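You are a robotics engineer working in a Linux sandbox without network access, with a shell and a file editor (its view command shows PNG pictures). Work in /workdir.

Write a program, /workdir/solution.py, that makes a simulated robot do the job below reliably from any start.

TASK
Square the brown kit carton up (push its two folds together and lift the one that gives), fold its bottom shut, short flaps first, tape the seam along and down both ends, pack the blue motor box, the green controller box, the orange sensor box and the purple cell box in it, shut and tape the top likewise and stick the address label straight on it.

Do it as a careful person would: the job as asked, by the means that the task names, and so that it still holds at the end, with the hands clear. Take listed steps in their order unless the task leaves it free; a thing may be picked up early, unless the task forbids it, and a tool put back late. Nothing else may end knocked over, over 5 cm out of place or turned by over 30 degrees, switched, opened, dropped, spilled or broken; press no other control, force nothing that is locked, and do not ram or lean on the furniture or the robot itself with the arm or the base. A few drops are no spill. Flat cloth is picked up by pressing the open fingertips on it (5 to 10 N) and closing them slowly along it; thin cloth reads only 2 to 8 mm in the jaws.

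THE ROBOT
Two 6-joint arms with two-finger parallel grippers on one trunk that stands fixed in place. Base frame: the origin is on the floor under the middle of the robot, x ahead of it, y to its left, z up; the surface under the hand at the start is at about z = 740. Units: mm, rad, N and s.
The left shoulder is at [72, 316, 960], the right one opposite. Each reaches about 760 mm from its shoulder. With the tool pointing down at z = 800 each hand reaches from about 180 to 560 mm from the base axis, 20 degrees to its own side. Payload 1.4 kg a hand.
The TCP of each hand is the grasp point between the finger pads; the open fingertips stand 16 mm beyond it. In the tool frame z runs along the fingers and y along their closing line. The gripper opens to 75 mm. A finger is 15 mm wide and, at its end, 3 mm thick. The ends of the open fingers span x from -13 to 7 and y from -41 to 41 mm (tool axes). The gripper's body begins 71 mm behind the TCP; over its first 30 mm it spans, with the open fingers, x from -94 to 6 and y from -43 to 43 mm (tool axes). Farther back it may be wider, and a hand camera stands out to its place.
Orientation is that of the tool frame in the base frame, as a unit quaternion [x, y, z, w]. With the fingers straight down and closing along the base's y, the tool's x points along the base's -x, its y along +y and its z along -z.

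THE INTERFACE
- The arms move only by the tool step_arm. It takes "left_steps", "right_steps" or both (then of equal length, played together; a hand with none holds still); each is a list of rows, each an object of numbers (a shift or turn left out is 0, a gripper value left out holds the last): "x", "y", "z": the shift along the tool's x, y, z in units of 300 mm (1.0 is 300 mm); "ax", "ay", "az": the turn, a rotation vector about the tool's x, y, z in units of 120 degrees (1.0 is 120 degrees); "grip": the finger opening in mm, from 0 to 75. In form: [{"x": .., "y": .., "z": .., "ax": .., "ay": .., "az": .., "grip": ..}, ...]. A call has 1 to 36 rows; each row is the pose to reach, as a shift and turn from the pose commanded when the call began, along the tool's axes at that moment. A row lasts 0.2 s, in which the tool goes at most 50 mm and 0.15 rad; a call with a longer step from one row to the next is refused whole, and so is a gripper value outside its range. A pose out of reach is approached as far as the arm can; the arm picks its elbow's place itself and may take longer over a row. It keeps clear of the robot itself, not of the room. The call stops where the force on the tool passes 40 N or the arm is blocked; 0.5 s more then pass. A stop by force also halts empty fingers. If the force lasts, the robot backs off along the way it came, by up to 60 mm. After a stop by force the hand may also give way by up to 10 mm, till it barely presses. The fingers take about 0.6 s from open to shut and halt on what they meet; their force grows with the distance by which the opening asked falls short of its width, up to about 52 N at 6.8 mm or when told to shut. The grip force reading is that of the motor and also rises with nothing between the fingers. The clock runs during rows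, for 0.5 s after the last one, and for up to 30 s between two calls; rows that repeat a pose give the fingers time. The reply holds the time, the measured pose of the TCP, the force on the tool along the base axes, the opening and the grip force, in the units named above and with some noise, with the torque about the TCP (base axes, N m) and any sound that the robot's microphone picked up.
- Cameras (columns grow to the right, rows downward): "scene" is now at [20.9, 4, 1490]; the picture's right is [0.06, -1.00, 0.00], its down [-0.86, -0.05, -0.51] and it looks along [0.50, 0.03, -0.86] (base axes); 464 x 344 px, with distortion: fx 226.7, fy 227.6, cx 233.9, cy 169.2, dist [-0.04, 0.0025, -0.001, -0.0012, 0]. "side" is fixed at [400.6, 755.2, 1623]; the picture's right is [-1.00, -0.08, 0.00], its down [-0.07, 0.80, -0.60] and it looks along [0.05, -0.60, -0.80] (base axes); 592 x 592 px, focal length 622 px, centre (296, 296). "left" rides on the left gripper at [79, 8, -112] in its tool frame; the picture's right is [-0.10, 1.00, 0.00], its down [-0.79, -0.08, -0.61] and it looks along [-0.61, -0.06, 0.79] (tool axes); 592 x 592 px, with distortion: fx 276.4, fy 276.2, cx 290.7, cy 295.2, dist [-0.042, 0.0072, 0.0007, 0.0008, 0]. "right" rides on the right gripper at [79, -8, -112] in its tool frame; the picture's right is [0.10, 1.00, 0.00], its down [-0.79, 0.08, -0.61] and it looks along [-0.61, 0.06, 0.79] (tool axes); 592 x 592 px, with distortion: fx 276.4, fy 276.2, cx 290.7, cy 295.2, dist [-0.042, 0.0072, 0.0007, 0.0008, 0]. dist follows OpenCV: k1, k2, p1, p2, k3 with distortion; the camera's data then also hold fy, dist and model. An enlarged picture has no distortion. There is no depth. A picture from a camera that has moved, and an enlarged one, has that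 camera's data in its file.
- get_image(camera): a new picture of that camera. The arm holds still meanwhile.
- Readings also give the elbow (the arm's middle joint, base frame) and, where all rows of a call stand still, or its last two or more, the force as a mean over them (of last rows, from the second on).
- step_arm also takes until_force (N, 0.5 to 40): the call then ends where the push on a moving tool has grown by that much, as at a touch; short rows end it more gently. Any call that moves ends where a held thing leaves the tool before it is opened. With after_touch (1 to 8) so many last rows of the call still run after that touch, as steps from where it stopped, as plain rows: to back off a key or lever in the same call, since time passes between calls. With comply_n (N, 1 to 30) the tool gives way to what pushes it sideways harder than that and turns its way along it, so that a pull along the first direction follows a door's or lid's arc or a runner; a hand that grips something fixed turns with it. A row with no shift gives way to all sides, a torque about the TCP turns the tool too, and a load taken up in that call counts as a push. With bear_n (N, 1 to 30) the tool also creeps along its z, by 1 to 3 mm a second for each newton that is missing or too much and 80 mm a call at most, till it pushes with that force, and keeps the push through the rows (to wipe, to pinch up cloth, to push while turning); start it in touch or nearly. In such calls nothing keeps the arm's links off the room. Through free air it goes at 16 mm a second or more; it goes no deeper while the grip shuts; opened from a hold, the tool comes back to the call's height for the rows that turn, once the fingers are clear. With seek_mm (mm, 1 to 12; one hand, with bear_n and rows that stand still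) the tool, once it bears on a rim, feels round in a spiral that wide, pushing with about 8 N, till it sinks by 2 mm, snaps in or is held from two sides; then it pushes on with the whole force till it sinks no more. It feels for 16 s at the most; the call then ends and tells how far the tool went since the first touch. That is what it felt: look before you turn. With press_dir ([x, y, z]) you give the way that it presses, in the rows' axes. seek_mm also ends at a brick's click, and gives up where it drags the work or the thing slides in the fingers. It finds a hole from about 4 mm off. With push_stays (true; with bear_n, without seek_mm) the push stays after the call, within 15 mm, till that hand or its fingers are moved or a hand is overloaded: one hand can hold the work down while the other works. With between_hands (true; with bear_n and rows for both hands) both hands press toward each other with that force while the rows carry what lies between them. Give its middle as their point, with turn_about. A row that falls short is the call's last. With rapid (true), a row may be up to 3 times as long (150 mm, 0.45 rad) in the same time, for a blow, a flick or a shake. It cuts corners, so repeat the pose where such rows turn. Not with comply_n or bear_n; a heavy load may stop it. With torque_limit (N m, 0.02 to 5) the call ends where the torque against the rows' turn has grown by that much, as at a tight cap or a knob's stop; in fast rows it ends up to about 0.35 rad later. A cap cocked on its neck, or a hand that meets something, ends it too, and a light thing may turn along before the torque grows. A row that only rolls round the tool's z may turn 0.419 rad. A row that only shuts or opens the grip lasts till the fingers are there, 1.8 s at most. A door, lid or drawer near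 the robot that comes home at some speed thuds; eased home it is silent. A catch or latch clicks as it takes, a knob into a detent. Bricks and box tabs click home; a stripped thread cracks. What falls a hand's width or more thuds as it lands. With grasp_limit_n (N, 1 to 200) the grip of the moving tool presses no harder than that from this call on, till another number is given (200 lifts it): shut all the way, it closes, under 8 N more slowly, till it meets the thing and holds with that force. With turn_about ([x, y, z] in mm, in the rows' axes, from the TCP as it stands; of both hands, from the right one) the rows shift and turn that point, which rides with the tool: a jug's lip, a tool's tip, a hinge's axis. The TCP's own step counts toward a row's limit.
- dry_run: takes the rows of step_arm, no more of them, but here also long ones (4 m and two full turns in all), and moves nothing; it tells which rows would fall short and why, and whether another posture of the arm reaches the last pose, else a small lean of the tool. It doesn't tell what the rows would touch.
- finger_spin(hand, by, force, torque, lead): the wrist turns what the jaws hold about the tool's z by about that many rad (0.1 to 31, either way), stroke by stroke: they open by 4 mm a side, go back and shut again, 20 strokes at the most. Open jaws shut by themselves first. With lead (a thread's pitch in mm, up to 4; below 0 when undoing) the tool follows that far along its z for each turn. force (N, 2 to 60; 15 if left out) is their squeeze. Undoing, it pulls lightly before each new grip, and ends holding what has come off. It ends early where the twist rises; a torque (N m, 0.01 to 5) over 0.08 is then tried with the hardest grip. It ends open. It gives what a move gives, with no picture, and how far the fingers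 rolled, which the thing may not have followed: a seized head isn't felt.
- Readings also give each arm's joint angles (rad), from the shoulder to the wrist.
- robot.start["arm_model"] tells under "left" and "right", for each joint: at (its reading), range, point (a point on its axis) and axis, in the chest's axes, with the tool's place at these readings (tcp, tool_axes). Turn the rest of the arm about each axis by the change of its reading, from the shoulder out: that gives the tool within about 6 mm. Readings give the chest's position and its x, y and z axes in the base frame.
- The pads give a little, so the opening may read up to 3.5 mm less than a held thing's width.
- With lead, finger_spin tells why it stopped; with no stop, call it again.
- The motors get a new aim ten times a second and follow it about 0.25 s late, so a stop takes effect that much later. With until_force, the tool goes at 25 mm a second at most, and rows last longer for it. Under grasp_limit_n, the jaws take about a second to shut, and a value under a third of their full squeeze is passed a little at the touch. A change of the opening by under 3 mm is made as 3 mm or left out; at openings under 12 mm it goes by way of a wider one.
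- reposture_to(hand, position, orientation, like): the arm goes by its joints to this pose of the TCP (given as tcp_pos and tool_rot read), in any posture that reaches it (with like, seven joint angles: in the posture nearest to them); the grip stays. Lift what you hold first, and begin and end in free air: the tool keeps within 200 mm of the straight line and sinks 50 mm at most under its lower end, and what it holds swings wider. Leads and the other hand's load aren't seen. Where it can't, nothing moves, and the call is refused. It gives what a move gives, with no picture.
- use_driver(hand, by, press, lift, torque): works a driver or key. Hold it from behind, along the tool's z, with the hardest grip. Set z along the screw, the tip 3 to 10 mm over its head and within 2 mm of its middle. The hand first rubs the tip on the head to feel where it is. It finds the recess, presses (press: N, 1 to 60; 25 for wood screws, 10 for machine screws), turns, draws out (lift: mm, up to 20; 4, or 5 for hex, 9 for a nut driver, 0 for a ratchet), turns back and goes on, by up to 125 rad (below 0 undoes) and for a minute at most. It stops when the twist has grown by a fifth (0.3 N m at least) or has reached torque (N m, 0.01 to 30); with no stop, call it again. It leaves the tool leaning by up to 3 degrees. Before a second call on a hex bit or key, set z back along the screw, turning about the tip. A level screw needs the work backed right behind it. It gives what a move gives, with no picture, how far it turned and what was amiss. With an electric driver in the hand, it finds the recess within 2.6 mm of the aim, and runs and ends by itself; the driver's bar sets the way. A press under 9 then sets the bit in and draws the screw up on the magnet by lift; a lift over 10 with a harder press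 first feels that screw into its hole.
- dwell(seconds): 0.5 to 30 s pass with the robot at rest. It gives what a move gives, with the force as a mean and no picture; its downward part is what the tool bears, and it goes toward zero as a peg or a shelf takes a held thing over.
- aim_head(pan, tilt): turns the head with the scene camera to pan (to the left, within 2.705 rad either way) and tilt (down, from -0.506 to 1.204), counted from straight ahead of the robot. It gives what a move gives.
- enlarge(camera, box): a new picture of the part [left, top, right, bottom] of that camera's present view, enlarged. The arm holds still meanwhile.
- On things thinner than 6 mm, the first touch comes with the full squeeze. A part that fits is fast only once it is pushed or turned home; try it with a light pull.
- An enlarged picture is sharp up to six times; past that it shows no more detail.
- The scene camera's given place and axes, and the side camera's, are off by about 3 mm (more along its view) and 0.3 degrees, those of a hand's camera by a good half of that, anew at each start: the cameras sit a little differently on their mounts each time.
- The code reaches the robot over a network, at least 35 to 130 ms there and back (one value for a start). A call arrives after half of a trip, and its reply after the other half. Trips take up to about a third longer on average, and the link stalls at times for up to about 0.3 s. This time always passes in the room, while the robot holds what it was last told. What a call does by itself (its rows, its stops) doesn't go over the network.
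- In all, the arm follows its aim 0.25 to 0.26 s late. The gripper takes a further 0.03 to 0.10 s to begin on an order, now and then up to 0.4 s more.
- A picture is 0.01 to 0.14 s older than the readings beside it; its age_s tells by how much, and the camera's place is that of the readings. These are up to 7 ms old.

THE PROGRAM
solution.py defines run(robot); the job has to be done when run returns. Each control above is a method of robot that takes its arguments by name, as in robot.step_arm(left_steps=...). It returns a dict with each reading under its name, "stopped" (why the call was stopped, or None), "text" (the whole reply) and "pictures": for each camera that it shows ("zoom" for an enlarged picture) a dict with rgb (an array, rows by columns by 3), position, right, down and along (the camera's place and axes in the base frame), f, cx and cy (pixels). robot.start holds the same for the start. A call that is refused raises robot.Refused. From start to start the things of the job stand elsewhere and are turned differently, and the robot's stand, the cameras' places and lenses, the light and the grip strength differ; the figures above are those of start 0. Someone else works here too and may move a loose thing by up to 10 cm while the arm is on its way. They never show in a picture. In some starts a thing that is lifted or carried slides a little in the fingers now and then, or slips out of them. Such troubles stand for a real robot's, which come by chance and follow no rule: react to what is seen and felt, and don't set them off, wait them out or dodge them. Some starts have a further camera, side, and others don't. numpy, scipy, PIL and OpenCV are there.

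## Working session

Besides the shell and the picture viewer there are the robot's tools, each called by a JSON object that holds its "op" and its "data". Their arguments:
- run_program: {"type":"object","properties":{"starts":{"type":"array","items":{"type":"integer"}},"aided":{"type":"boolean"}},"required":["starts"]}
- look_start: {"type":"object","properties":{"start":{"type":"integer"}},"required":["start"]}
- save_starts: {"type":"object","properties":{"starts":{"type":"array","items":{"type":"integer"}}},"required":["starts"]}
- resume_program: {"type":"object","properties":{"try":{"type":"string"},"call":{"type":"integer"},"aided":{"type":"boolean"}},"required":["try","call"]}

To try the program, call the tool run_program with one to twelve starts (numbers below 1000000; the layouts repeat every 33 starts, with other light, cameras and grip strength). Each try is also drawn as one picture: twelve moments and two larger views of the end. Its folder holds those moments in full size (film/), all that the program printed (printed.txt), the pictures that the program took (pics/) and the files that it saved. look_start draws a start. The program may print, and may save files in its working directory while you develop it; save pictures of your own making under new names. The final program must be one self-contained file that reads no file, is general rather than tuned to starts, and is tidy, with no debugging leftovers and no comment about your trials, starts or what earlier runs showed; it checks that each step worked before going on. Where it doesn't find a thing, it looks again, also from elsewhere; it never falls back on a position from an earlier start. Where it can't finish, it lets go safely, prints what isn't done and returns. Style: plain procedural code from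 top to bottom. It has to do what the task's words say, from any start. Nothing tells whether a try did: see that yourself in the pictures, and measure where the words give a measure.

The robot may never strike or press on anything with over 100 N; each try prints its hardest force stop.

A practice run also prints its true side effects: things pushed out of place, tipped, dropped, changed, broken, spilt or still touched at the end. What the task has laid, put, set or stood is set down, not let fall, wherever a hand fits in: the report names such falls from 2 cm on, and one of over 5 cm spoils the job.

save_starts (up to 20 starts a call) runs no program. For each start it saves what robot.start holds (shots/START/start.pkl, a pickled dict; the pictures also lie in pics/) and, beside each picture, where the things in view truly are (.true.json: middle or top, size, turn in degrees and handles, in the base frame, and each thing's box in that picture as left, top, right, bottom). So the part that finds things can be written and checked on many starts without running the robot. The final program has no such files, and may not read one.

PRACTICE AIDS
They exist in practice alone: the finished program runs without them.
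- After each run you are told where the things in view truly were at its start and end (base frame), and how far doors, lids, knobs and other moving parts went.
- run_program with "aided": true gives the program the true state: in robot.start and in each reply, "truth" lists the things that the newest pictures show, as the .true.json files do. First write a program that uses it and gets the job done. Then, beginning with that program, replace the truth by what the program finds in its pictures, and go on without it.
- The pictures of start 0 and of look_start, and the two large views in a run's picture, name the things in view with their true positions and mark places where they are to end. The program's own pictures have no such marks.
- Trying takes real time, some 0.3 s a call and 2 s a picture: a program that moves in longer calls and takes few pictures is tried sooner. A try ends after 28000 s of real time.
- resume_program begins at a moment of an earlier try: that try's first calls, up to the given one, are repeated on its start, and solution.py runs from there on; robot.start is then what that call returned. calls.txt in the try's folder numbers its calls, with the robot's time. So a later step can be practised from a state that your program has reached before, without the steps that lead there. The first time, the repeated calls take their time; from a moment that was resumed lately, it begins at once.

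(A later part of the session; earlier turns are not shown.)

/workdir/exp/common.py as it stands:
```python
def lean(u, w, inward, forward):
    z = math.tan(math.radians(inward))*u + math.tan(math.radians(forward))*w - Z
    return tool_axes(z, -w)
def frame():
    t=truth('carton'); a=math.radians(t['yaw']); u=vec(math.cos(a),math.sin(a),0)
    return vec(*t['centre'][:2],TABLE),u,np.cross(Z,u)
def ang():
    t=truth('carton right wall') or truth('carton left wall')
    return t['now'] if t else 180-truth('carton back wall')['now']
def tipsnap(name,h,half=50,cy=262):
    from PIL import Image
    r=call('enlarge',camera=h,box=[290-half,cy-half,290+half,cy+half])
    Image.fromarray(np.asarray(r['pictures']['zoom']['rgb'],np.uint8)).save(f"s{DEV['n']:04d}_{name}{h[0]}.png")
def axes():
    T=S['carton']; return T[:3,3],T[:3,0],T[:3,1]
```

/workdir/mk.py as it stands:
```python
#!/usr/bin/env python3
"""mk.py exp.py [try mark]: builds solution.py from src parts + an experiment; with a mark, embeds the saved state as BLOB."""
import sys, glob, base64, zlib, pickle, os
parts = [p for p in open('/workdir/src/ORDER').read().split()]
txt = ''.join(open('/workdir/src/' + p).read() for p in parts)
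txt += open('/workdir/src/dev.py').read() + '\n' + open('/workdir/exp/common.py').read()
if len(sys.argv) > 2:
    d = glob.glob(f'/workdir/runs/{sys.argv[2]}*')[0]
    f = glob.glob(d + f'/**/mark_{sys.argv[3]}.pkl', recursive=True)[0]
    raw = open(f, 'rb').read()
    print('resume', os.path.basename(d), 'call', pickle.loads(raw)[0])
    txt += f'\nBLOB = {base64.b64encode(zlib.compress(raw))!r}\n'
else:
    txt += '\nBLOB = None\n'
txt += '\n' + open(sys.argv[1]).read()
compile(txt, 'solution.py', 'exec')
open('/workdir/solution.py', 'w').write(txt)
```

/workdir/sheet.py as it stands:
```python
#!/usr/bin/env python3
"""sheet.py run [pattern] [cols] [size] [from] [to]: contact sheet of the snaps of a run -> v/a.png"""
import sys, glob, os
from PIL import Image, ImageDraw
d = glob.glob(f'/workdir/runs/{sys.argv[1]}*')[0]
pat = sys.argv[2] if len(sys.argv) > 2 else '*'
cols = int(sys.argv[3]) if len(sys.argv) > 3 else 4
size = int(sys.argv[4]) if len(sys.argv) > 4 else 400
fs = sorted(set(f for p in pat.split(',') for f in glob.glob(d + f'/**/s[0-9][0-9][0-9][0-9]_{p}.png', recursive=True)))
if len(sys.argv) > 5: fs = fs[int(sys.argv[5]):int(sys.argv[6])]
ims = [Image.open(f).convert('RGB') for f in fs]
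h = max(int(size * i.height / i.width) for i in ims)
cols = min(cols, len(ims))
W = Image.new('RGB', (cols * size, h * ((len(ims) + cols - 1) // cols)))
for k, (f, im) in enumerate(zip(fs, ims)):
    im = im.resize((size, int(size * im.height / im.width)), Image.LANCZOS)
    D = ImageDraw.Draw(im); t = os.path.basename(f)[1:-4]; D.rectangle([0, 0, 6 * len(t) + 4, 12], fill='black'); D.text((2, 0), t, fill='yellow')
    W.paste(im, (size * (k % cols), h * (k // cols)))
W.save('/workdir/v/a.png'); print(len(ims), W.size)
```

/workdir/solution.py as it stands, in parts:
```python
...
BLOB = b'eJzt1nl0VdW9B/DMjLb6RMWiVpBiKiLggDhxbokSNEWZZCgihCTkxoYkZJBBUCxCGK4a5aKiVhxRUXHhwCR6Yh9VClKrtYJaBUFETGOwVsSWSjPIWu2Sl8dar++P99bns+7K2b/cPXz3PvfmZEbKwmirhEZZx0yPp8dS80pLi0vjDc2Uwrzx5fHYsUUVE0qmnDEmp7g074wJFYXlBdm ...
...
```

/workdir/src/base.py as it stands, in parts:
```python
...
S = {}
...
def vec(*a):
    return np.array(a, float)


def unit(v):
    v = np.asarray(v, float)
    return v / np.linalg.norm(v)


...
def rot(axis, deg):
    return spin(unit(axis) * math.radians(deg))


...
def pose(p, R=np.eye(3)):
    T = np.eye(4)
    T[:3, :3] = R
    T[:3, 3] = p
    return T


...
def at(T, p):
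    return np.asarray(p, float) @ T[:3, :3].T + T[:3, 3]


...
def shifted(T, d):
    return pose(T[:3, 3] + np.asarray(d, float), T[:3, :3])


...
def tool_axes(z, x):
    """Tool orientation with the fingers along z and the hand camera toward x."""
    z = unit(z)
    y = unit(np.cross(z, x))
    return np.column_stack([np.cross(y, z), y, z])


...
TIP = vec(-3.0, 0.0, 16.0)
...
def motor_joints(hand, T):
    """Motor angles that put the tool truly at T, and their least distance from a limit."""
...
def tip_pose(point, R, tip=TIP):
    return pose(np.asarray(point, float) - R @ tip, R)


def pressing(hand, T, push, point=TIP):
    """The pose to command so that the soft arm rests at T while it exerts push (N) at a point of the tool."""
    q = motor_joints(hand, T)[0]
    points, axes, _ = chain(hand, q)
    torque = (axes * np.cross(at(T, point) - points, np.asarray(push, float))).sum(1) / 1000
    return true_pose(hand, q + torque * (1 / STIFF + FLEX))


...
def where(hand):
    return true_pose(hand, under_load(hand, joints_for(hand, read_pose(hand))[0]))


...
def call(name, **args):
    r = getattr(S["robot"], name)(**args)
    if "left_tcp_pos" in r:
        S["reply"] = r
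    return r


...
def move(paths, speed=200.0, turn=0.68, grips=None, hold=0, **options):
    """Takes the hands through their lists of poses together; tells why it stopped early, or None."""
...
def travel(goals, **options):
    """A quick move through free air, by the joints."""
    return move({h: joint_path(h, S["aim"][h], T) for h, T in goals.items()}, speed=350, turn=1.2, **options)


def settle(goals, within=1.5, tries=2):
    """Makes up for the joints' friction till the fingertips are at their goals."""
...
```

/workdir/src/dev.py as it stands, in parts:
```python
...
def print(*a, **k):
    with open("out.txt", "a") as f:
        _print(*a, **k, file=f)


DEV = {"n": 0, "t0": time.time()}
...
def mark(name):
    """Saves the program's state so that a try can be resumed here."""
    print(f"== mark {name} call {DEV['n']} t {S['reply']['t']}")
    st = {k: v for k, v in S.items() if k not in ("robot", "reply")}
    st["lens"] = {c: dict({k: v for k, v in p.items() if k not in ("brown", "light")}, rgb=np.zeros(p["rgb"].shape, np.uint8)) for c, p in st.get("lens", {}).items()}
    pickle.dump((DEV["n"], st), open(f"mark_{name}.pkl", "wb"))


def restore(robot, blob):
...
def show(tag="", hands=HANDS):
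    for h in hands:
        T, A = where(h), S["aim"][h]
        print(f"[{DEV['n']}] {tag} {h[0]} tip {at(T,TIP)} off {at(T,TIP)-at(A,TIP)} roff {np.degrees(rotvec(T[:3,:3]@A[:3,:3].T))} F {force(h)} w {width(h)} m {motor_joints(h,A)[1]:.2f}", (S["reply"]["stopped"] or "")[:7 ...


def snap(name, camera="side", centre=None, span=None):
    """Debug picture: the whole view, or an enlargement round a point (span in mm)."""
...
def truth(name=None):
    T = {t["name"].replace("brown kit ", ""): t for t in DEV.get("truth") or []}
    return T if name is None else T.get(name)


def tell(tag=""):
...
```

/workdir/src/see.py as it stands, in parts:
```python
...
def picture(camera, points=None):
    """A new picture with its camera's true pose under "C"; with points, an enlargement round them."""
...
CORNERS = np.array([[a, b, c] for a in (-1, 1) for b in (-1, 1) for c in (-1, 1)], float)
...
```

```bash
cd /workdir; cat runs/017_start*/out.txt | cut -c1-130; ./sheet.py 017 '*' 5 300
```

```text
[24] dragged l tip [407.2 195.5 749.9] off [ 20.2 -19.1  16.3] roff [-4.2 -3.5  0.7] F [ 0.4 -2.9  5.8] w 0.0 m 0.90 
[24] dragged r tip [412.8  17.3 757.1] off [15.7 -3.  23.6] roff [ 0.9 -2.8 -0.3] F [ 2.6 -1.5  5.7] w 0.0 m 0.35 
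[array([-2.8,  0.5,  1.9]), array([2.8, 2.3, 5.1])]
[438.8 116.3 -88.3]
[29]  carton ([437.0, 115.0, 742.0], -88.0, 0) lw=2.0
== mark slid call 29 t 34.4
variant 35 35 6.5
[33] set l tip [437.3 237.5 742.7] off [2.  1.2 7.7] roff [ 0.2 -0.7  0.1] F [-0.5  0.7  3.5] w 0.0 m 0.85 
[33] set r tip [ 447.6 -148.9  746.2] off [5.8 3.1 5.7] roff [ 0.2 -1.5  0.1] F [ 3.5 -0.7  1.2] w 0.0 m 0.66 
[34] push3 0 l tip [438.2 234.  742.7] off [ 8.8 13.4 10.3] roff [ 0.9 -1.3  1.2] F [-0.2  5.   5.1] w 0.0 m 0.87 
[34] push3 0 r tip [ 443.2 -135.1  745.3] off [-1.6 -3.6 -0.5] roff [-0.8 -0.2 -0.1] F [-2.5 -0.1  1.4] w 0.0 m 0.63 
[35] push15 0 l tip [439.2 232.4 741.9] off [ 17.3  58.7 -11.8] roff [11.2 -3.4  2.3] F [ 2.2 17.7  4.6] w 0.0 m 0.74 
[35] push15 0 r tip [ 443.4 -135.3  745.2] off [  9.1 -53.  -24.9] roff [-10.6  -1.7  -2.7] F [  2.1 -12.9  -0.1] w 0.0 m 0.62 
[36] push28 0 l tip [440.4 231.8 741.4] off [ 30.2 103.3 -40.2] roff [22.1 -7.   3.7] F [ 4.3 29.2  4. ] w 0.0 m 0.55 
[36] push28 0 r tip [ 443.2 -136.8  744.2] off [  26.3 -101.3  -56.5] roff [-21.6  -4.3  -6. ] F [  0.1 -26.7  -1.1] w 0.0 m 0.52 
[37]  carton ([437.0, 121.0, 742.0], -89.0, 0) bw=178.0 lw=2.0 rw=2.0
[39] push33 8 l tip [440.1 231.1 740.8] off [ 35.1 118.2 -52.6] roff [26.4 -8.5  4.2] F [-4.1 30.9  5.1] w 0.0 m 0.47 
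[39] push33 8 r tip [ 442.2 -138.1  747. ] off [  33.5 -118.6  -74.4] roff [-25.8  -5.5  -7.4] F [  3.1 -31.7  -1.3] w 0.0 m 0.45 
[40]  carton ([437.0, 121.0, 743.0], -89.0, 1) bw=178.0 lw=2.0 rw=2.0
variant 35 35 4.5
[45] set l tip [436.4 238.3 742.4] off [1.1 2.  7.4] roff [ 0.2 -0.2 -0.2] F [-0.5  0.5  3.5] w 0.0 m 0.85 
[45] set r tip [ 448.5 -150.9  745. ] off [4.1 1.8 4.4] roff [ 0.4 -0.8  0.3] F [1.5 1.1 1.2] w 0.0 m 0.64 
[46] push3 0 l tip [437.4 235.9 742.8] off [ 8.  15.3 10.3] roff [ 0.9 -1.3  1.7] F [1.9 6.4 4.7] w 0.0 m 0.87 
[46] push3 0 r tip [ 444.  -133.6  745.6] off [-0.8 -2.1 -0.3] roff [-0.5  0.   0.2] F [-3.4 -0.8  1.2] w 0.0 m 0.63 
[47] push15 0 l tip [437.5 234.3 741.9] off [ 15.5  60.6 -11.8] roff [11.2 -3.1  2.7] F [-1.6 16.1  5.5] w 0.0 m 0.74 
[47] push15 0 r tip [ 445.  -133.5  745.7] off [ 10.7 -51.1 -24.4] roff [-10.3  -1.8  -2.7] F [ -1.  -12.5   0.1] w 0.0 m 0.62 
[48] push28 0 l tip [439.  233.4 741. ] off [ 28.8 104.9 -40.5] roff [22.2 -6.5  4. ] F [-2.  28.7  5.1] w 0.0 m 0.55 
[48] push28 0 r tip [ 443.3 -135.4  745.4] off [ 26.4 -99.9 -55.3] roff [-21.3  -4.3  -6. ] F [  4.1 -27.8   0.8] w 0.0 m 0.52 
[49]  carton ([435.0, 123.0, 742.0], -89.0, 0) bw=178.0 lw=2.0 rw=2.0
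[51] push33 8 l tip [439.9 232.5 740.9] off [ 34.9 119.6 -52.5] roff [26.2 -8.2  4.3] F [-0.9 35.   6.8] w 0.0 m 0.47 
[51] push33 8 r tip [ 441.2 -136.3  745.1] off [  32.6 -116.7  -76.4] roff [-25.6  -5.2  -7.3] F [ -4.6 -32.   -0.7] w 0.0 m 0.45 
[52]  carton ([435.0, 122.0, 742.0], -89.0, 0) bw=177.4 lw=2.6 rw=2.6
variant 35 35 8.5
[57] set l tip [434.9 237.5 742.3] off [-0.4  1.2  7.3] roff [-0.  -0.3 -0.2] F [-2.8 -0.2  3.1] w 0.0 m 0.85 
[57] set r tip [ 446.6 -150.9  747.8] off [2.4 1.1 4.4] roff [ 0.3 -0.5  0. ] F [ 0.9 -0.5  0.9] w 0.0 m 0.64 
[58] push3 0 l tip [435.6 235.1 742.5] off [ 6.2 14.5 10. ] roff [ 0.5 -0.8  1.7] F [1.1 5.7 5.3] w 0.0 m 0.87 
[58] push3 0 r tip [ 446.3 -134.3  750.5] off [ 1.5 -2.7  1.8] roff [-0.5 -0.4 -0.2] F [ 2.9 -0.1 -0.7] w 0.0 m 0.63 
[59] push15 0 l tip [436.2 232.8 742.3] off [ 14.2  59.1 -11.4] roff [11.  -2.8  2.5] F [-1.4 16.2  3.9] w 0.0 m 0.74 
[59] push15 0 r tip [ 446.3 -134.5  749. ] off [ 12.1 -52.1 -23.9] roff [-10.5  -1.9  -2.8] F [ -1.3 -12.1   2.5] w 0.0 m 0.62 
[60] push28 0 l tip [437.3 232.3 741.2] off [ 27.1 103.8 -40.3] roff [22.  -6.3  3.5] F [ 0.  28.2  3.8] w 0.0 m 0.55 
[60] push28 0 r tip [ 445.6 -136.5  749.1] off [  28.8 -101.   -54.4] roff [-21.6  -4.6  -6. ] F [  4.8 -25.8  -0.6] w 0.0 m 0.52 
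[61]  carton ([432.0, 121.0, 742.0], -89.0, 0) bw=177.9 lw=2.1 rw=2.1
[63] push33 8 l tip [437.9 231.9 740.8] off [ 32.9 119.  -52.6] roff [26.2 -7.9  4. ] F [-2.6 31.   4.1] w 0.0 m 0.47 
[63] push33 8 r tip [ 444.7 -137.1  751.3] off [  36.2 -117.5  -72.9] roff [-25.6  -6.   -7.3] F [  5.6 -32.1  -2.5] w 0.0 m 0.45 
[64]  carton ([432.0, 121.0, 742.0], -89.0, 0) bw=176.8 lw=3.2 rw=3.2
== mark end call 65 t 73.2
9 (1500, 600)
```

View /workdir/v/a.png

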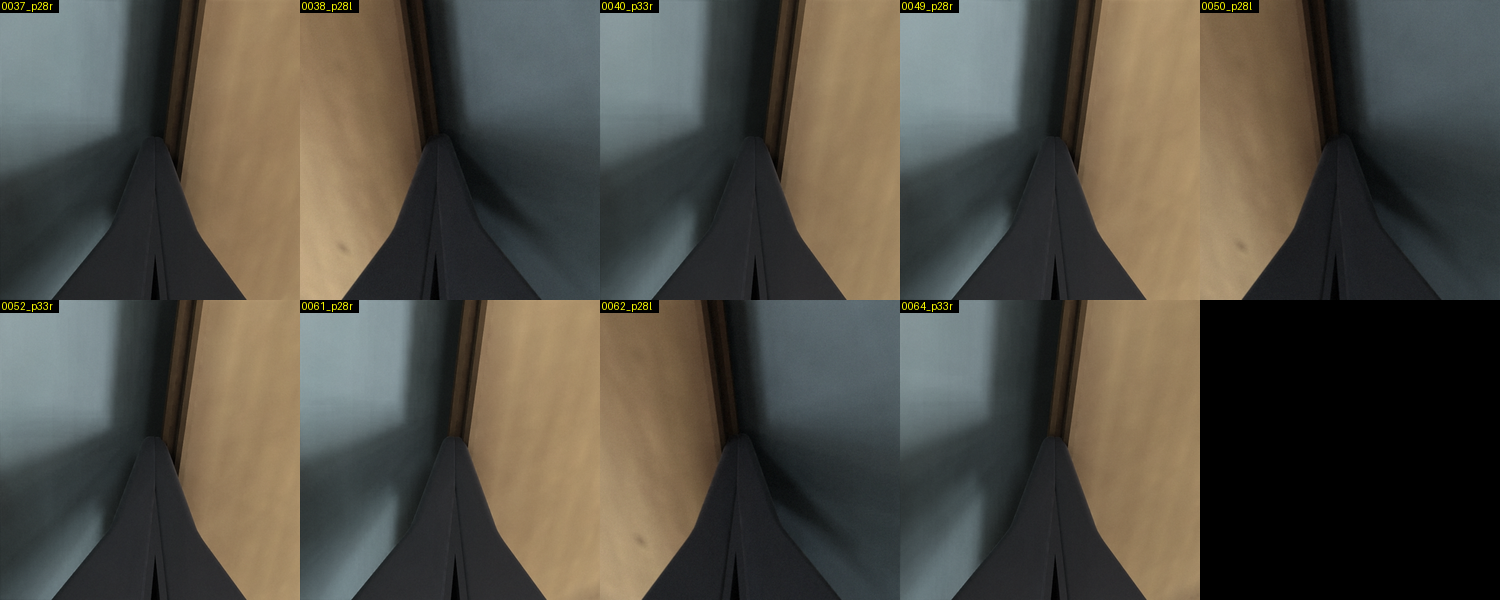

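```bash
cd /workdir; cat > exp/e7.py <<'E'
def peek(name,span=520):
    o,u,w=axes(); snap(name,'side',o+40*u+60*Z,span); tell(name)
def run(robot):
    restore(robot,BLOB)
    o,u,w=axes()
    tl,tr,hr=35,35,8
    L=tip_pose(o-118*u, lean(u,w,tl,0)); R=tip_pose(o+268*u+hr*Z, lean(u,w,-tr,0))
    travel({'left':shifted(L,25*Z),'right':shifted(R,25*Z)})
    move({'left':shifted(L,-5*Z),'right':R},speed=60); settle({'right':R},0.8); show('set')
    bias=(S['aim']['right'][:3,3]-R[:3,3])*Z
    L=tip_pose(at(where('left'),TIP),L[:3,:3])
    move({'left':pressing('left',L,-20*Z),'right':pressing('right',shifted(R,-14*u+bias),-3*u)},speed=70)
    R=tip_pose(at(where('right'),TIP),R[:3,:3]); show('touch')
    for f,up in ((30,0),(32,10),(32,18),(30,26)):
        st=move({'left':pressing('left',L,0.5*f*u-22*Z),'right':pressing('right',shifted(R,up*Z),-f*u)},speed=90); show(f'push{f} {up}')
        if up: peek(f'up{up}')
        if up and ang()>6: break
    if ang()<5: return
    mark('gave')
    B=at(R,TIP)-150*u-5*Z
    def arc(th,f):
        a=math.radians(th); C=B+150*(math.cos(a)*u+math.sin(a)*Z)
        return pressing('right',tip_pose(C,R[:3,:3]),f*unit(at(L,TIP)-C))
    for th,f in ((12,14),(25,10),(45,7),(70,6),(92,5)):
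        move({'left':pressing('left',L,0.5*f*u-14*Z),'right':arc(th,f)},speed=90); show(f'arc{th}'); peek(f'arc{th}')
    mark('ninety')
    move({'right':shifted(where('right'),60*u+20*Z)},speed=80); peek('free')
    mark('end')
E
./mk.py exp/e7.py 017_start45 slid
```

```text
resume 017_start45 call 29
```

{"op": "resume_program", "data": {"try": "017_start45", "call": 29, "aided": true}}

```text
start 45: the program ran to its end; ended at 55 s after 21 calls; force stops 0; side effects: none; picture: runs/018_start45/film.png
truly, at the start (base frame, mm): brown kit carton middle [479.0, 34.0, 742.0], turned -90.0 degrees; blue motor box middle [431.0, 501.0, 762.0], turned -42.0 degrees; brown kit carton inside top [435.0, 34.0, 818.0], turned -90.0 degrees; green controller box middle [499.0, 429.0, 759.0], turned -49.0 degrees; orange sensor box middle [354.0, 425.0, 760.0], turned -51.0 degrees; purple cell box middle [424.0, 353.0, 759.0], turned -40.0 degrees; address label middle [529.0, -450.0, 815.0], turned -90.0 degrees; red tape gun middle [476.0, -295.0, 769.0], turned 0.0 degrees; label feeder middle [555.0, -450.0, 777.0], turned -90.0 degrees; brown kit carton right bottom flap middle [394.0, -151.0, 744.0], turned to -0.0 degrees (shut 90.0, open 0.0); order board middle [425.0, 425.0, 744.0], turned -45.0 degrees; brown kit carton back bottom flap middle [390.0, -116.0, 751.0], turned to 0.0 degrees (shut 90.0, open 0.0); brown kit carton right wall middle [479.0, -151.0, 744.0], turned to 2.0 degrees (shut 90.0, open 0.0); brown kit carton back wall middle [479.0, -116.0, 751.0], turned to 178.0 degrees (shut 90.0, open 0.0); brown kit carton back top flap middle [568.0, -116.0, 751.0], turned to 0.0 degrees (shut 90.0, open 0.0)
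truly, at the end (base frame, mm): brown kit carton middle [435.0, 133.0, 742.0], turned -88.0 degrees; blue motor box middle [431.0, 501.0, 762.0], turned -42.0 degrees; brown kit carton inside top [391.0, 132.0, 818.0], turned -88.0 degrees; green controller box middle [499.0, 429.0, 759.0], turned -49.0 degrees; orange sensor box middle [354.0, 425.0, 760.0], turned -51.0 degrees; purple cell box middle [424.0, 353.0, 759.0], turned -40.0 degrees; address label middle [529.0, -450.0, 815.0], turned -90.0 degrees; brown kit carton left wall middle [434.0, 182.0, 786.0], turned to 33.0 degrees (shut 90.0, open 0.0); brown kit carton back wall middle [439.0, 8.0, 827.0], turned to 147.0 degrees (shut 90.0, open 0.0); brown kit carton left bottom flap middle [349.0, 179.0, 786.0], turned to -0.0 degrees (shut 90.0, open 0.0); brown kit carton left top flap middle [519.0, 184.0, 786.0], turned to 0.0 degrees (shut 90.0, open 0.0); brown kit carton back bottom flap middle [350.0, 5.0, 827.0], turned to 0.0 degrees (shut 90.0, open 0.0); brown kit carton right wall middle [440.0, -40.0, 783.0], turned to 33.0 degrees (shut 90.0, open 0.0); brown kit carton back top flap middle [527.0, 10.0, 827.0], turned to 0.0 degrees (shut 90.0, open 0.0); brown kit carton front bottom flap middle [346.0, 131.0, 742.0], turned to 0.1 degrees (shut 90.0, open 0.0); brown kit carton front top flap middle [524.0, 136.0, 742.0], turned to 0.1 degrees (shut 90.0, open 0.0)
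truly, parts that move: brown kit carton right bottom flap turns from 90 (shut) to 0 (open) degrees: -0 at the start, -0 to -0 on the way, -0 at the end; brown kit carton back bottom flap turns from 90 (shut) to 0 (open) degrees: 0 at the start, 0 to 0 on the way, 0 at the end; brown kit carton right wall turns from 90 (shut) to 0 (open) degrees: 2 at the start, 2 to 91.1 on the way, 33 at the end; brown kit carton back wall turns from 90 (shut) to 0 (open) degrees: 178 at the start, 88.9 to 178 on the way, 147 at the end; brown kit carton back top flap turns from 90 (shut) to 0 (open) degrees: 0 at the start, 0 to 0 on the way, 0 at the end; brown kit carton left wall turns from 90 (shut) to 0 (open) degrees: 2 at the start, 2 to 91.1 on the way, 33 at the end; brown kit carton left bottom flap turns from 90 (shut) to 0 (open) degrees: 0 at the start, 0 to 0 on the way, -0 at the end; brown kit carton left top flap turns from 90 (shut) to 0 (open) degrees: 0 at the start, 0 to 0 on the way, 0 at the end
```

```bash
cd /workdir; cat runs/018_start*/out.txt | cut -c1-130; ./sheet.py 018 'arc*,free' 3 480
```

```text
[33] set l tip [436.8 234.5 742.3] off [1.4 0.3 7.3] roff [ 0.3 -0.4 -0. ] F [-0.9  0.9  4.2] w 0.0 m 0.86 
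[33] set r tip [ 448.5 -151.3  749. ] off [5.2 1.4 6.5] roff [-0.1 -1.1  0.2] F [1.6 0.  0.5] w 0.0 m 0.65 
[34] touch l tip [437.5 235.  742.4] off [ 25.9 -29.1  57.1] roff [-10.4  -2.9   2.9] F [ 0.  -0.7 18.1] w 0.0 m 0.89 
[34] touch r tip [ 445.  -134.4  747.8] off [ 0.2 -9.8 -0.2] roff [-1.4 -0.1 -0.6] F [-1.8 -2.5  0.2] w 0.0 m 0.63 
[35] push30 0 l tip [438.  241.7 742. ] off [36.4 36.6 42.1] roff [ 2.6 -5.2  4.2] F [ 1.2 17.3 23.1] w 0.0 m 0.90 
[35] push30 0 r tip [ 439.2 -126.7  750.7] off [  26.6 -107.7  -63.3] roff [-22.9  -3.1  -7.1] F [  1.6 -27.3   0.5] w 0.0 m 0.50 
[36] push32 10 l tip [437.6 245.7 741.8] off [36.7 44.5 40.3] roff [ 4.1 -5.6  4.1] F [ 1.6 19.5 22.7] w 0.0 m 0.89 
[36] push32 10 r tip [ 438.4 -121.9  762.9] off [  29.4 -109.2  -66.2] roff [-23.7  -3.6  -7.4] F [  0.5 -27.1   1.4] w 0.0 m 0.47
[38] up10 carton ([434.0, 135.0, 742.0], -89.0, 0) bw=171.4 lw=8.6 rw=8.6
== mark gave call 38 t 44.4
[39] arc12 l tip [436.7 246.6 742. ] off [20.  21.  31.1] roff [ 0.8 -2.8  2.5] F [-3.6 10.5 15.7] w 0.0 m 0.88 
[39] arc12 r tip [ 440.  -117.9  775.7] off [  5.8 -42.9 -21.1] roff [-7.7 -0.4 -2.5] F [ 0.2 -9.1 -0.3] w 0.0 m 0.62 
[40] arc12 carton ([434.0, 135.0, 742.0], -89.0, 0) bw=168.1 lw=11.9 rw=11.9
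[41] arc25 l tip [436.7 246.6 742.4] off [19.  12.7 34.4] roff [-0.8 -2.6  2.4] F [ 3.   9.4 15.1] w 0.0 m 0.88 
[41] arc25 r tip [ 442.1 -113.8  802.1] off [  4.5 -32.1 -15.8] roff [-5.8 -0.5 -2. ] F [ 2.7 -8.2  0.3] w 0.0 m 0.60 
[42] arc25 carton ([435.0, 135.0, 750.0], -89.0, 4) bw=168.2 lw=11.8 rw=11.8
[43] arc45 l tip [436.8 247.1 742.1] off [18.4  7.  36.2] roff [-2.  -2.3  2.4] F [ 1.6  7.9 16.6] w 0.0 m 0.88 
[43] arc45 r tip [ 444.  -106.6  836.9] off [  4.7 -40.9 -15.4] roff [-6.9  0.1 -2.3] F [ -5.2 -10.    1.5] w 0.0 m 0.54 
[44] arc45 carton ([436.0, 137.0, 760.0], -88.0, 10) bw=168.0 lw=12.0 rw=12.0
[45] arc70 l tip [436.6 247.2 742.1] off [18.   5.  36.8] roff [-2.5 -2.2  2.4] F [ 1.3  6.5 15.5] w 0.0 m 0.88 
[45] arc70 r tip [442.  -36.8 880.3] off [  3.5 -19.2  -0.9] roff [-3.2 -0.1 -1.6] F [-0.4 -2.7  1.8] w 0.0 m 0.42 
[46] arc70 carton ([436.0, 134.0, 742.0], -88.0, 0) bw=115.2 lw=64.8 rw=64.8
[47] arc92 l tip [436.4 247.3 742. ] off [17.6  3.  37.4] roff [-2.9 -2.2  2.3] F [ 1.1  6.1 15. ] w 0.0 m 0.88 
[47] arc92 r tip [439.5  29.6 897.4] off [ 2.4 -3.8 11.1] roff [ 0.6 -0.5 -0.6] F [-3.8 -3.9  0.9] w 0.0 m 0.31 
[48] arc92 carton ([436.0, 134.0, 743.0], -88.0, 1) bw=88.9 lw=91.1 rw=91.1
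== mark ninety call 48 t 52.9
[50] free carton ([435.0, 133.0, 742.0], -88.0, 0) bw=147.0 lw=33.0 rw=33.0
== mark end call 50 t 54.9
6 (1440, 960)
```

View /workdir/v/a.png

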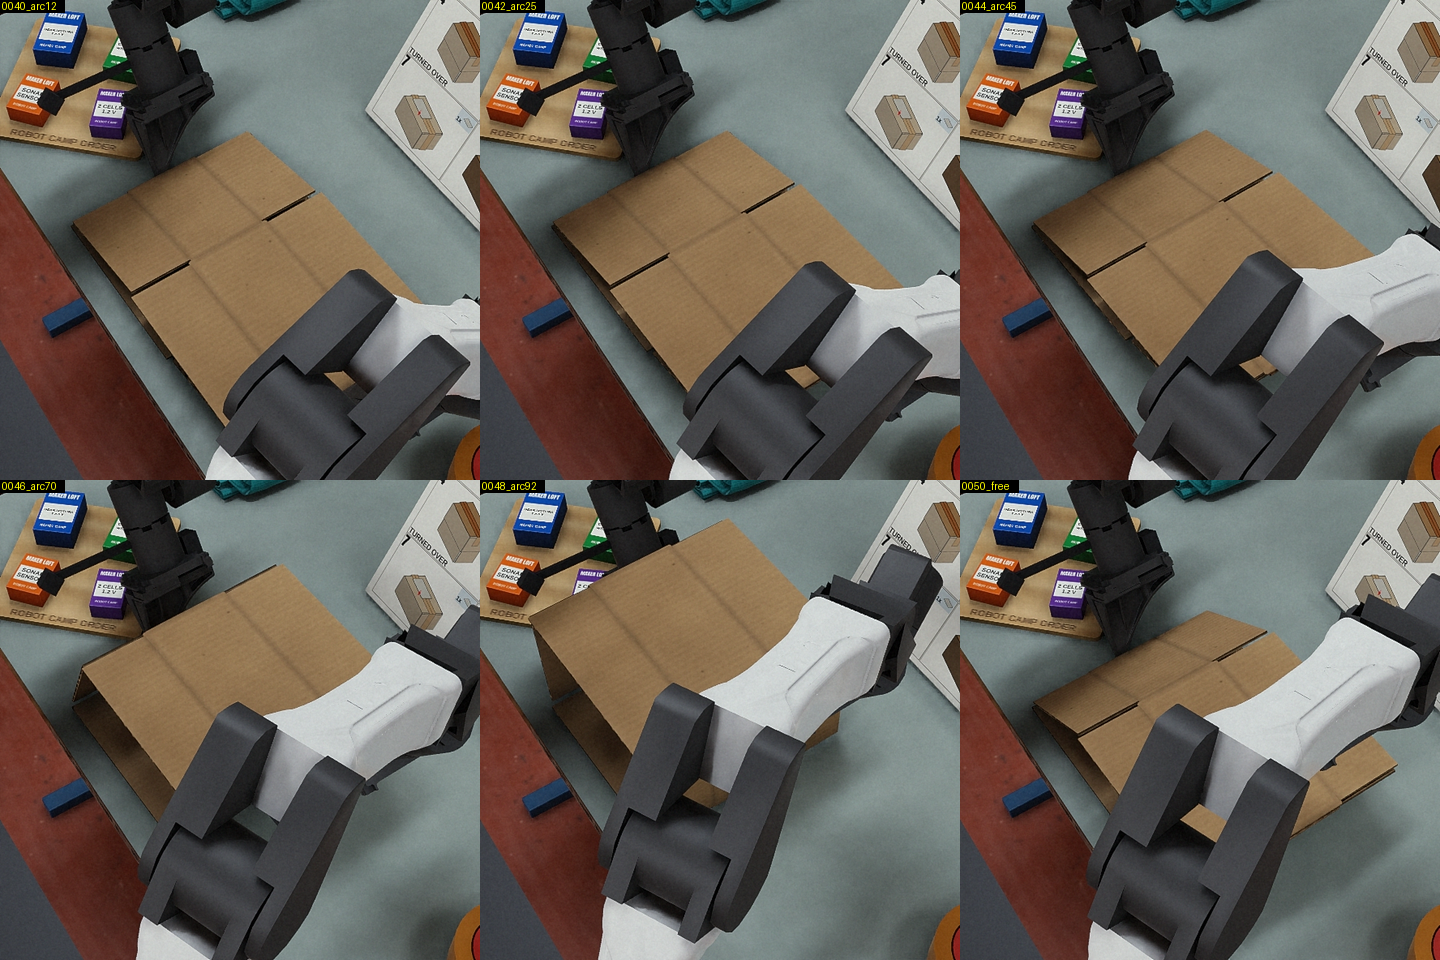

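```bash
cd /workdir; cat >> exp/common.py <<'E'
def peek(name,span=520,cam='side'):
    o,u,w=axes(); snap(name,cam,o+40*u+60*Z,span); tell(name)
def state(tag=''):
    call('enlarge',camera='side',box=[100,100,500,500]) if False else None
    tell(tag)
E
cat > exp/e8.py <<'E'
def run(robot):
    restore(robot,BLOB)
    S['carton']=shifted(S['carton'],vec(0,18,0)); o,u,w=axes()
    A=S['aim']['right']; RR=where('right')[:3,:3]
    B=o+110*u+3.5*Z
    def arc(th,f,r=140,out=5):
        a=math.radians(th); n=math.sin(a)*u-math.cos(a)*Z; C=B+r*(math.cos(a)*u+math.sin(a)*Z)+out*n
        return pressing('right',tip_pose(C,RR),-f*n)
    call('dwell',seconds=15); peek('dwell')
    move({'right':[arc(80,0,152,3),arc(60,0,152,3),shifted(arc(40,0,152,3),40*u)]},speed=80); peek('free1')
    call('dwell',seconds=4); peek('free1b')
    th=ang()
    move({'right':[arc(th-10,0,165,15),arc(th,0,140,15),arc(th,1)]+[arc(t,3) for t in np.arange(th+10,101,10)]+[arc(104,4)]},speed=120); show('over'); peek('over')
    move({'right':[arc(t,0) for t in (90,75,60)]+[shifted(arc(50,0,152,3),40*u)]},speed=80); peek('free2')
    mark('end')
E
./mk.py exp/e8.py 018_start45 ninety
```

```text
resume 018_start45 call 48
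```

{"op": "resume_program", "data": {"try": "018_start45", "call": 48, "aided": true}}

```text
start 45: the program ran to its end; ended at 85 s after 10 calls; force stops 0; side effects: none; picture: runs/019_start45/film.png
truly, at the start (base frame, mm): brown kit carton middle [479.0, 34.0, 742.0], turned -90.0 degrees; blue motor box middle [431.0, 501.0, 762.0], turned -42.0 degrees; brown kit carton inside top [435.0, 34.0, 818.0], turned -90.0 degrees; green controller box middle [499.0, 429.0, 759.0], turned -49.0 degrees; orange sensor box middle [354.0, 425.0, 760.0], turned -51.0 degrees; purple cell box middle [424.0, 353.0, 759.0], turned -40.0 degrees; address label middle [529.0, -450.0, 815.0], turned -90.0 degrees; red tape gun middle [476.0, -295.0, 769.0], turned 0.0 degrees; label feeder middle [555.0, -450.0, 777.0], turned -90.0 degrees; brown kit carton right bottom flap middle [394.0, -151.0, 744.0], turned to -0.0 degrees (shut 90.0, open 0.0); order board middle [425.0, 425.0, 744.0], turned -45.0 degrees; brown kit carton back bottom flap middle [390.0, -116.0, 751.0], turned to 0.0 degrees (shut 90.0, open 0.0); brown kit carton right wall middle [479.0, -151.0, 744.0], turned to 2.0 degrees (shut 90.0, open 0.0); brown kit carton back wall middle [479.0, -116.0, 751.0], turned to 178.0 degrees (shut 90.0, open 0.0); brown kit carton back top flap middle [568.0, -116.0, 751.0], turned to 0.0 degrees (shut 90.0, open 0.0)
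truly, at the end (base frame, mm): brown kit carton middle [434.0, 133.0, 742.0], turned -89.0 degrees; blue motor box middle [431.0, 501.0, 762.0], turned -42.0 degrees; brown kit carton inside top [390.0, 133.0, 818.0], turned -89.0 degrees; green controller box middle [499.0, 429.0, 759.0], turned -49.0 degrees; orange sensor box middle [354.0, 425.0, 760.0], turned -51.0 degrees; purple cell box middle [424.0, 353.0, 759.0], turned -40.0 degrees; address label middle [529.0, -450.0, 815.0], turned -90.0 degrees; brown kit carton left wall middle [433.0, 194.0, 800.0], turned to 47.6 degrees (shut 90.0, open 0.0); brown kit carton left bottom flap middle [348.0, 193.0, 800.0], turned to -0.0 degrees (shut 90.0, open 0.0); brown kit carton left top flap middle [518.0, 195.0, 800.0], turned to 1.4 degrees (shut 90.0, open 0.0); brown kit carton right wall middle [437.0, -29.0, 798.0], turned to 47.6 degrees (shut 90.0, open 0.0); brown kit carton right top flap middle [522.0, -27.0, 798.0], turned to -0.0 degrees (shut 90.0, open 0.0); brown kit carton right bottom flap middle [352.0, -30.0, 798.0], turned to -0.0 degrees (shut 90.0, open 0.0); brown kit carton front bottom flap middle [345.0, 132.0, 742.0], turned to 0.0 degrees (shut 90.0, open 0.0); brown kit carton front top flap middle [523.0, 135.0, 742.0], turned to 0.3 degrees (shut 90.0, open 0.0); brown kit carton back wall middle [436.0, 32.0, 856.0], turned to 132.4 degrees (shut 90.0, open 0.0)
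truly, parts that move: brown kit carton right bottom flap turns from 90 (shut) to 0 (open) degrees: -0 at the start, -0 to -0 on the way, -0 at the end; brown kit carton back bottom flap turns from 90 (shut) to 0 (open) degrees: 0 at the start, 0 to 0 on the way, 0 at the end; brown kit carton right wall turns from 90 (shut) to 0 (open) degrees: 2 at the start, 2 to 105.1 on the way, 47.6 at the end; brown kit carton back wall turns from 90 (shut) to 0 (open) degrees: 178 at the start, 74.9 to 178 on the way, 132.4 at the end; brown kit carton back top flap turns from 90 (shut) to 0 (open) degrees: 0 at the start, 0 to 0 on the way, 0 at the end; brown kit carton left bottom flap turns from 90 (shut) to 0 (open) degrees: -0 at the start, -0 to -0 on the way, -0 at the end; brown kit carton front bottom flap turns from 90 (shut) to 0 (open) degrees: 0 at the start, 0 to 0 on the way, 0 at the end; brown kit carton left wall turns from 90 (shut) to 0 (open) degrees: 2 at the start, 2 to 105.1 on the way, 47.6 at the end
```

```bash
cd /workdir; cat runs/019_start*/out.txt | cut -c1-130; ./sheet.py 019 '*' 5 320
```

```text
[50] dwell carton ([436.0, 134.0, 743.0], -88.0, 1) bw=88.6 lw=91.4 rw=91.4
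[52] free1 carton ([436.0, 134.0, 742.0], -88.0, 0) bw=137.4 lw=42.6 rw=42.6
[54] free1b carton ([436.0, 134.0, 742.0], -88.0, 0) bw=137.4 lw=42.6 rw=42.6
[55] over l tip [436.6 247.4 742.1] off [17.8  3.1 37.5] roff [-3.  -2.2  2.4] F [-0.7  5.6 14. ] w 0.0 m 0.88 
[55] over r tip [442.1  50.2 879. ] off [  4.2 -19.   -5.2] roff [-2.2  0.5 -1.4] F [ 4.4 -3.5  0. ] w 0.0 m 0.27 
[56] over carton ([434.0, 126.0, 744.0], -89.0, 1) bw=74.9 ltf=3.6 lw=105.1 rw=105.1
[58] free2 carton ([434.0, 133.0, 742.0], -89.0, 0) bw=132.4 ltf=1.4 lw=47.6 rw=47.6
== mark end call 58 t 85.2
5 (1600, 320)
```

View /workdir/v/a.png

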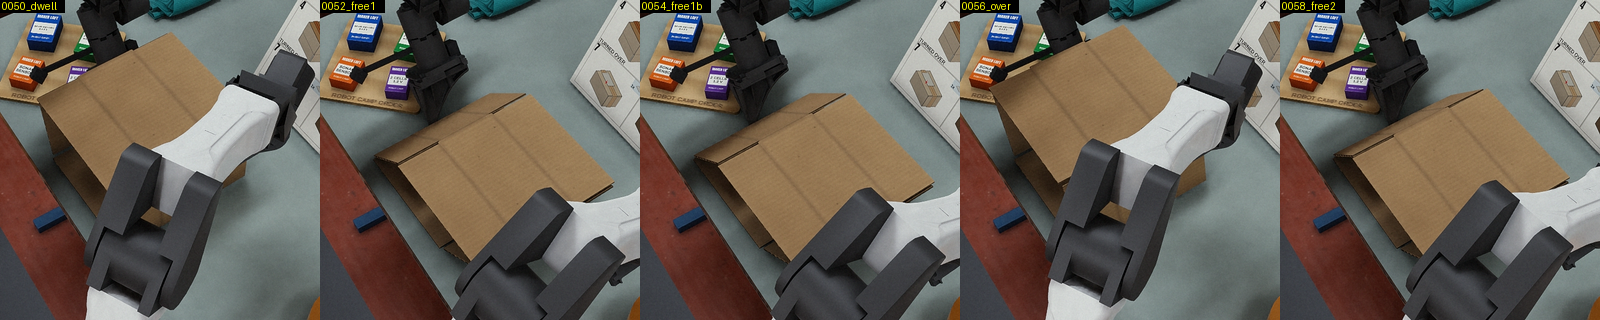

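```bash
cd /workdir; cat >> exp/common.py <<'E'
def look_from(hand,eye,target,tiltdeg=25):
    best=None
    for roll in range(0,360,10):
        R=tool_axes(target-eye,rot(Z,roll)@X+0.3*Z*math.sin(math.radians(roll)))@rot(Y,tiltdeg); T=pose(eye-R@vec(79,0,-112),R)
        m=min(motor_joints(hand,T)[1],0.4); low=at(T,[[0,41,16],[0,-41,16],[-94,0,-90]])[:,2].min()
        sc=m+min(low-830,0)*0.01
        if best is None or sc>best[0]: best=(sc,T)
    return best
def savepic(name,p):
    from PIL import Image
    Image.fromarray(np.asarray(p['rgb'],np.uint8)).save(f"s{DEV['n']:04d}_{name}.png"); pickle.dump(p,open(f"p{DEV['n']:04d}_{name}.pkl",'wb'))
E
cat > exp/g1.py <<'E'
def run(robot):
    restore(robot,BLOB)
    g=vec(560,-295,769)
    savepic('scene',picture('scene',vec(476,-295,769)+CORNERS*(170,70,30)))
    for k,eye in enumerate([(540,-295,1000),(420,-295,1000),(560,-120,940),(560,-440,980),(400,-120,930),(640,-200,960),(300,-420,960)]):
        eye=vec(*eye); tg=g if eye[0]>500 else vec(480,-295,769)
        sc,T=look_from('right',eye,tg); print(k,sc)
        if sc<0.03: continue
        travel({'right':T},hold=2,grips={'right':0})
        savepic(f'g{k}',picture('right',tg+CORNERS*((75,60,25) if eye[0]>500 else (150,60,25))))
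    print(truth('red tape gun'))
E
./mk.py exp/g1.py 017_start45 slid
```

```text
resume 017_start45 call 29
```

{"op": "resume_program", "data": {"try": "017_start45", "call": 29, "aided": true}}

```text
start 45: the program ran to its end; ended at 54 s after 12 calls; force stops 0; side effects: none; picture: runs/020_start45/film.png
truly, at the start (base frame, mm): brown kit carton middle [479.0, 34.0, 742.0], turned -90.0 degrees; blue motor box middle [431.0, 501.0, 762.0], turned -42.0 degrees; brown kit carton inside top [435.0, 34.0, 818.0], turned -90.0 degrees; green controller box middle [499.0, 429.0, 759.0], turned -49.0 degrees; orange sensor box middle [354.0, 425.0, 760.0], turned -51.0 degrees; purple cell box middle [424.0, 353.0, 759.0], turned -40.0 degrees; address label middle [529.0, -450.0, 815.0], turned -90.0 degrees; red tape gun middle [476.0, -295.0, 769.0], turned 0.0 degrees; label feeder middle [555.0, -450.0, 777.0], turned -90.0 degrees; brown kit carton right bottom flap middle [394.0, -151.0, 744.0], turned to -0.0 degrees (shut 90.0, open 0.0); order board middle [425.0, 425.0, 744.0], turned -45.0 degrees; brown kit carton back bottom flap middle [390.0, -116.0, 751.0], turned to 0.0 degrees (shut 90.0, open 0.0); brown kit carton right wall middle [479.0, -151.0, 744.0], turned to 2.0 degrees (shut 90.0, open 0.0); brown kit carton back wall middle [479.0, -116.0, 751.0], turned to 178.0 degrees (shut 90.0, open 0.0); brown kit carton back top flap middle [568.0, -116.0, 751.0], turned to 0.0 degrees (shut 90.0, open 0.0)
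truly, at the end (base frame, mm): brown kit carton middle [437.0, 115.0, 742.0], turned -88.0 degrees; blue motor box middle [431.0, 501.0, 762.0], turned -42.0 degrees; brown kit carton inside top [392.0, 114.0, 818.0], turned -88.0 degrees; green controller box middle [499.0, 429.0, 759.0], turned -49.0 degrees; orange sensor box middle [354.0, 425.0, 760.0], turned -51.0 degrees; purple cell box middle [424.0, 353.0, 759.0], turned -40.0 degrees; address label middle [529.0, -450.0, 815.0], turned -90.0 degrees; red tape gun middle [476.0, -295.0, 769.0], turned 0.0 degrees; label feeder middle [555.0, -450.0, 777.0], turned -90.0 degrees; order board middle [425.0, 425.0, 744.0], turned -45.0 degrees; brown kit carton right bottom flap middle [357.0, -72.0, 744.0], turned to -0.0 degrees (shut 90.0, open 0.0); brown kit carton right wall middle [442.0, -70.0, 744.0], turned to 2.0 degrees (shut 90.0, open 0.0); brown kit carton right top flap middle [527.0, -68.0, 744.0], turned to -0.0 degrees (shut 90.0, open 0.0); brown kit carton back bottom flap middle [352.0, -37.0, 751.0], turned to 0.0 degrees (shut 90.0, open 0.0); brown kit carton back wall middle [441.0, -35.0, 751.0], turned to 178.0 degrees (shut 90.0, open 0.0); brown kit carton left bottom flap middle [351.0, 148.0, 748.0], turned to -0.0 degrees (shut 90.0, open 0.0)
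truly, parts that move: brown kit carton right bottom flap turns from 90 (shut) to 0 (open) degrees: -0 at the start, -0 to -0 on the way, -0 at the end; brown kit carton back bottom flap turns from 90 (shut) to 0 (open) degrees: 0 at the start, 0 to 0 on the way, 0 at the end; brown kit carton right wall turns from 90 (shut) to 0 (open) degrees: 2 at the start, 2 to 2 on the way, 2 at the end; brown kit carton back wall turns from 90 (shut) to 0 (open) degrees: 178 at the start, 178 to 178 on the way, 178 at the end; brown kit carton back top flap turns from 90 (shut) to 0 (open) degrees: 0 at the start, 0 to 0 on the way, 0 at the end; brown kit carton left bottom flap turns from 90 (shut) to 0 (open) degrees: -0 at the start, -0 to -0 on the way, -0 at the end; brown kit carton front bottom flap turns from 90 (shut) to 0 (open) degrees: 0 at the start, 0 to 0 on the way, 0 at the end; brown kit carton left wall turns from 90 (shut) to 0 (open) degrees: 2 at the start, 2 to 2 on the way, 2 at the end
```

```bash
cd /workdir; cat runs/020_start*/out.txt | cut -c1-200; ./sheet.py 020 '*' 3 592
```

```text
0 0.4
1 0.4
2 0.028346223834886164
3 0.2529090419983941
4 0.4
5 -0.23267780129460514
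6 0.4
{'name': 'red tape gun', 'centre': [476.0, -295.0, 769.0], 'size': [307.0, 125.0, 58.0], 'yaw': 0.0, 'tilt': 0, 'foot_top_z': [740.0, 798.0], 'handles': [[382.0, -312.0, 769.0]]}
6 (1776, 1184)
```

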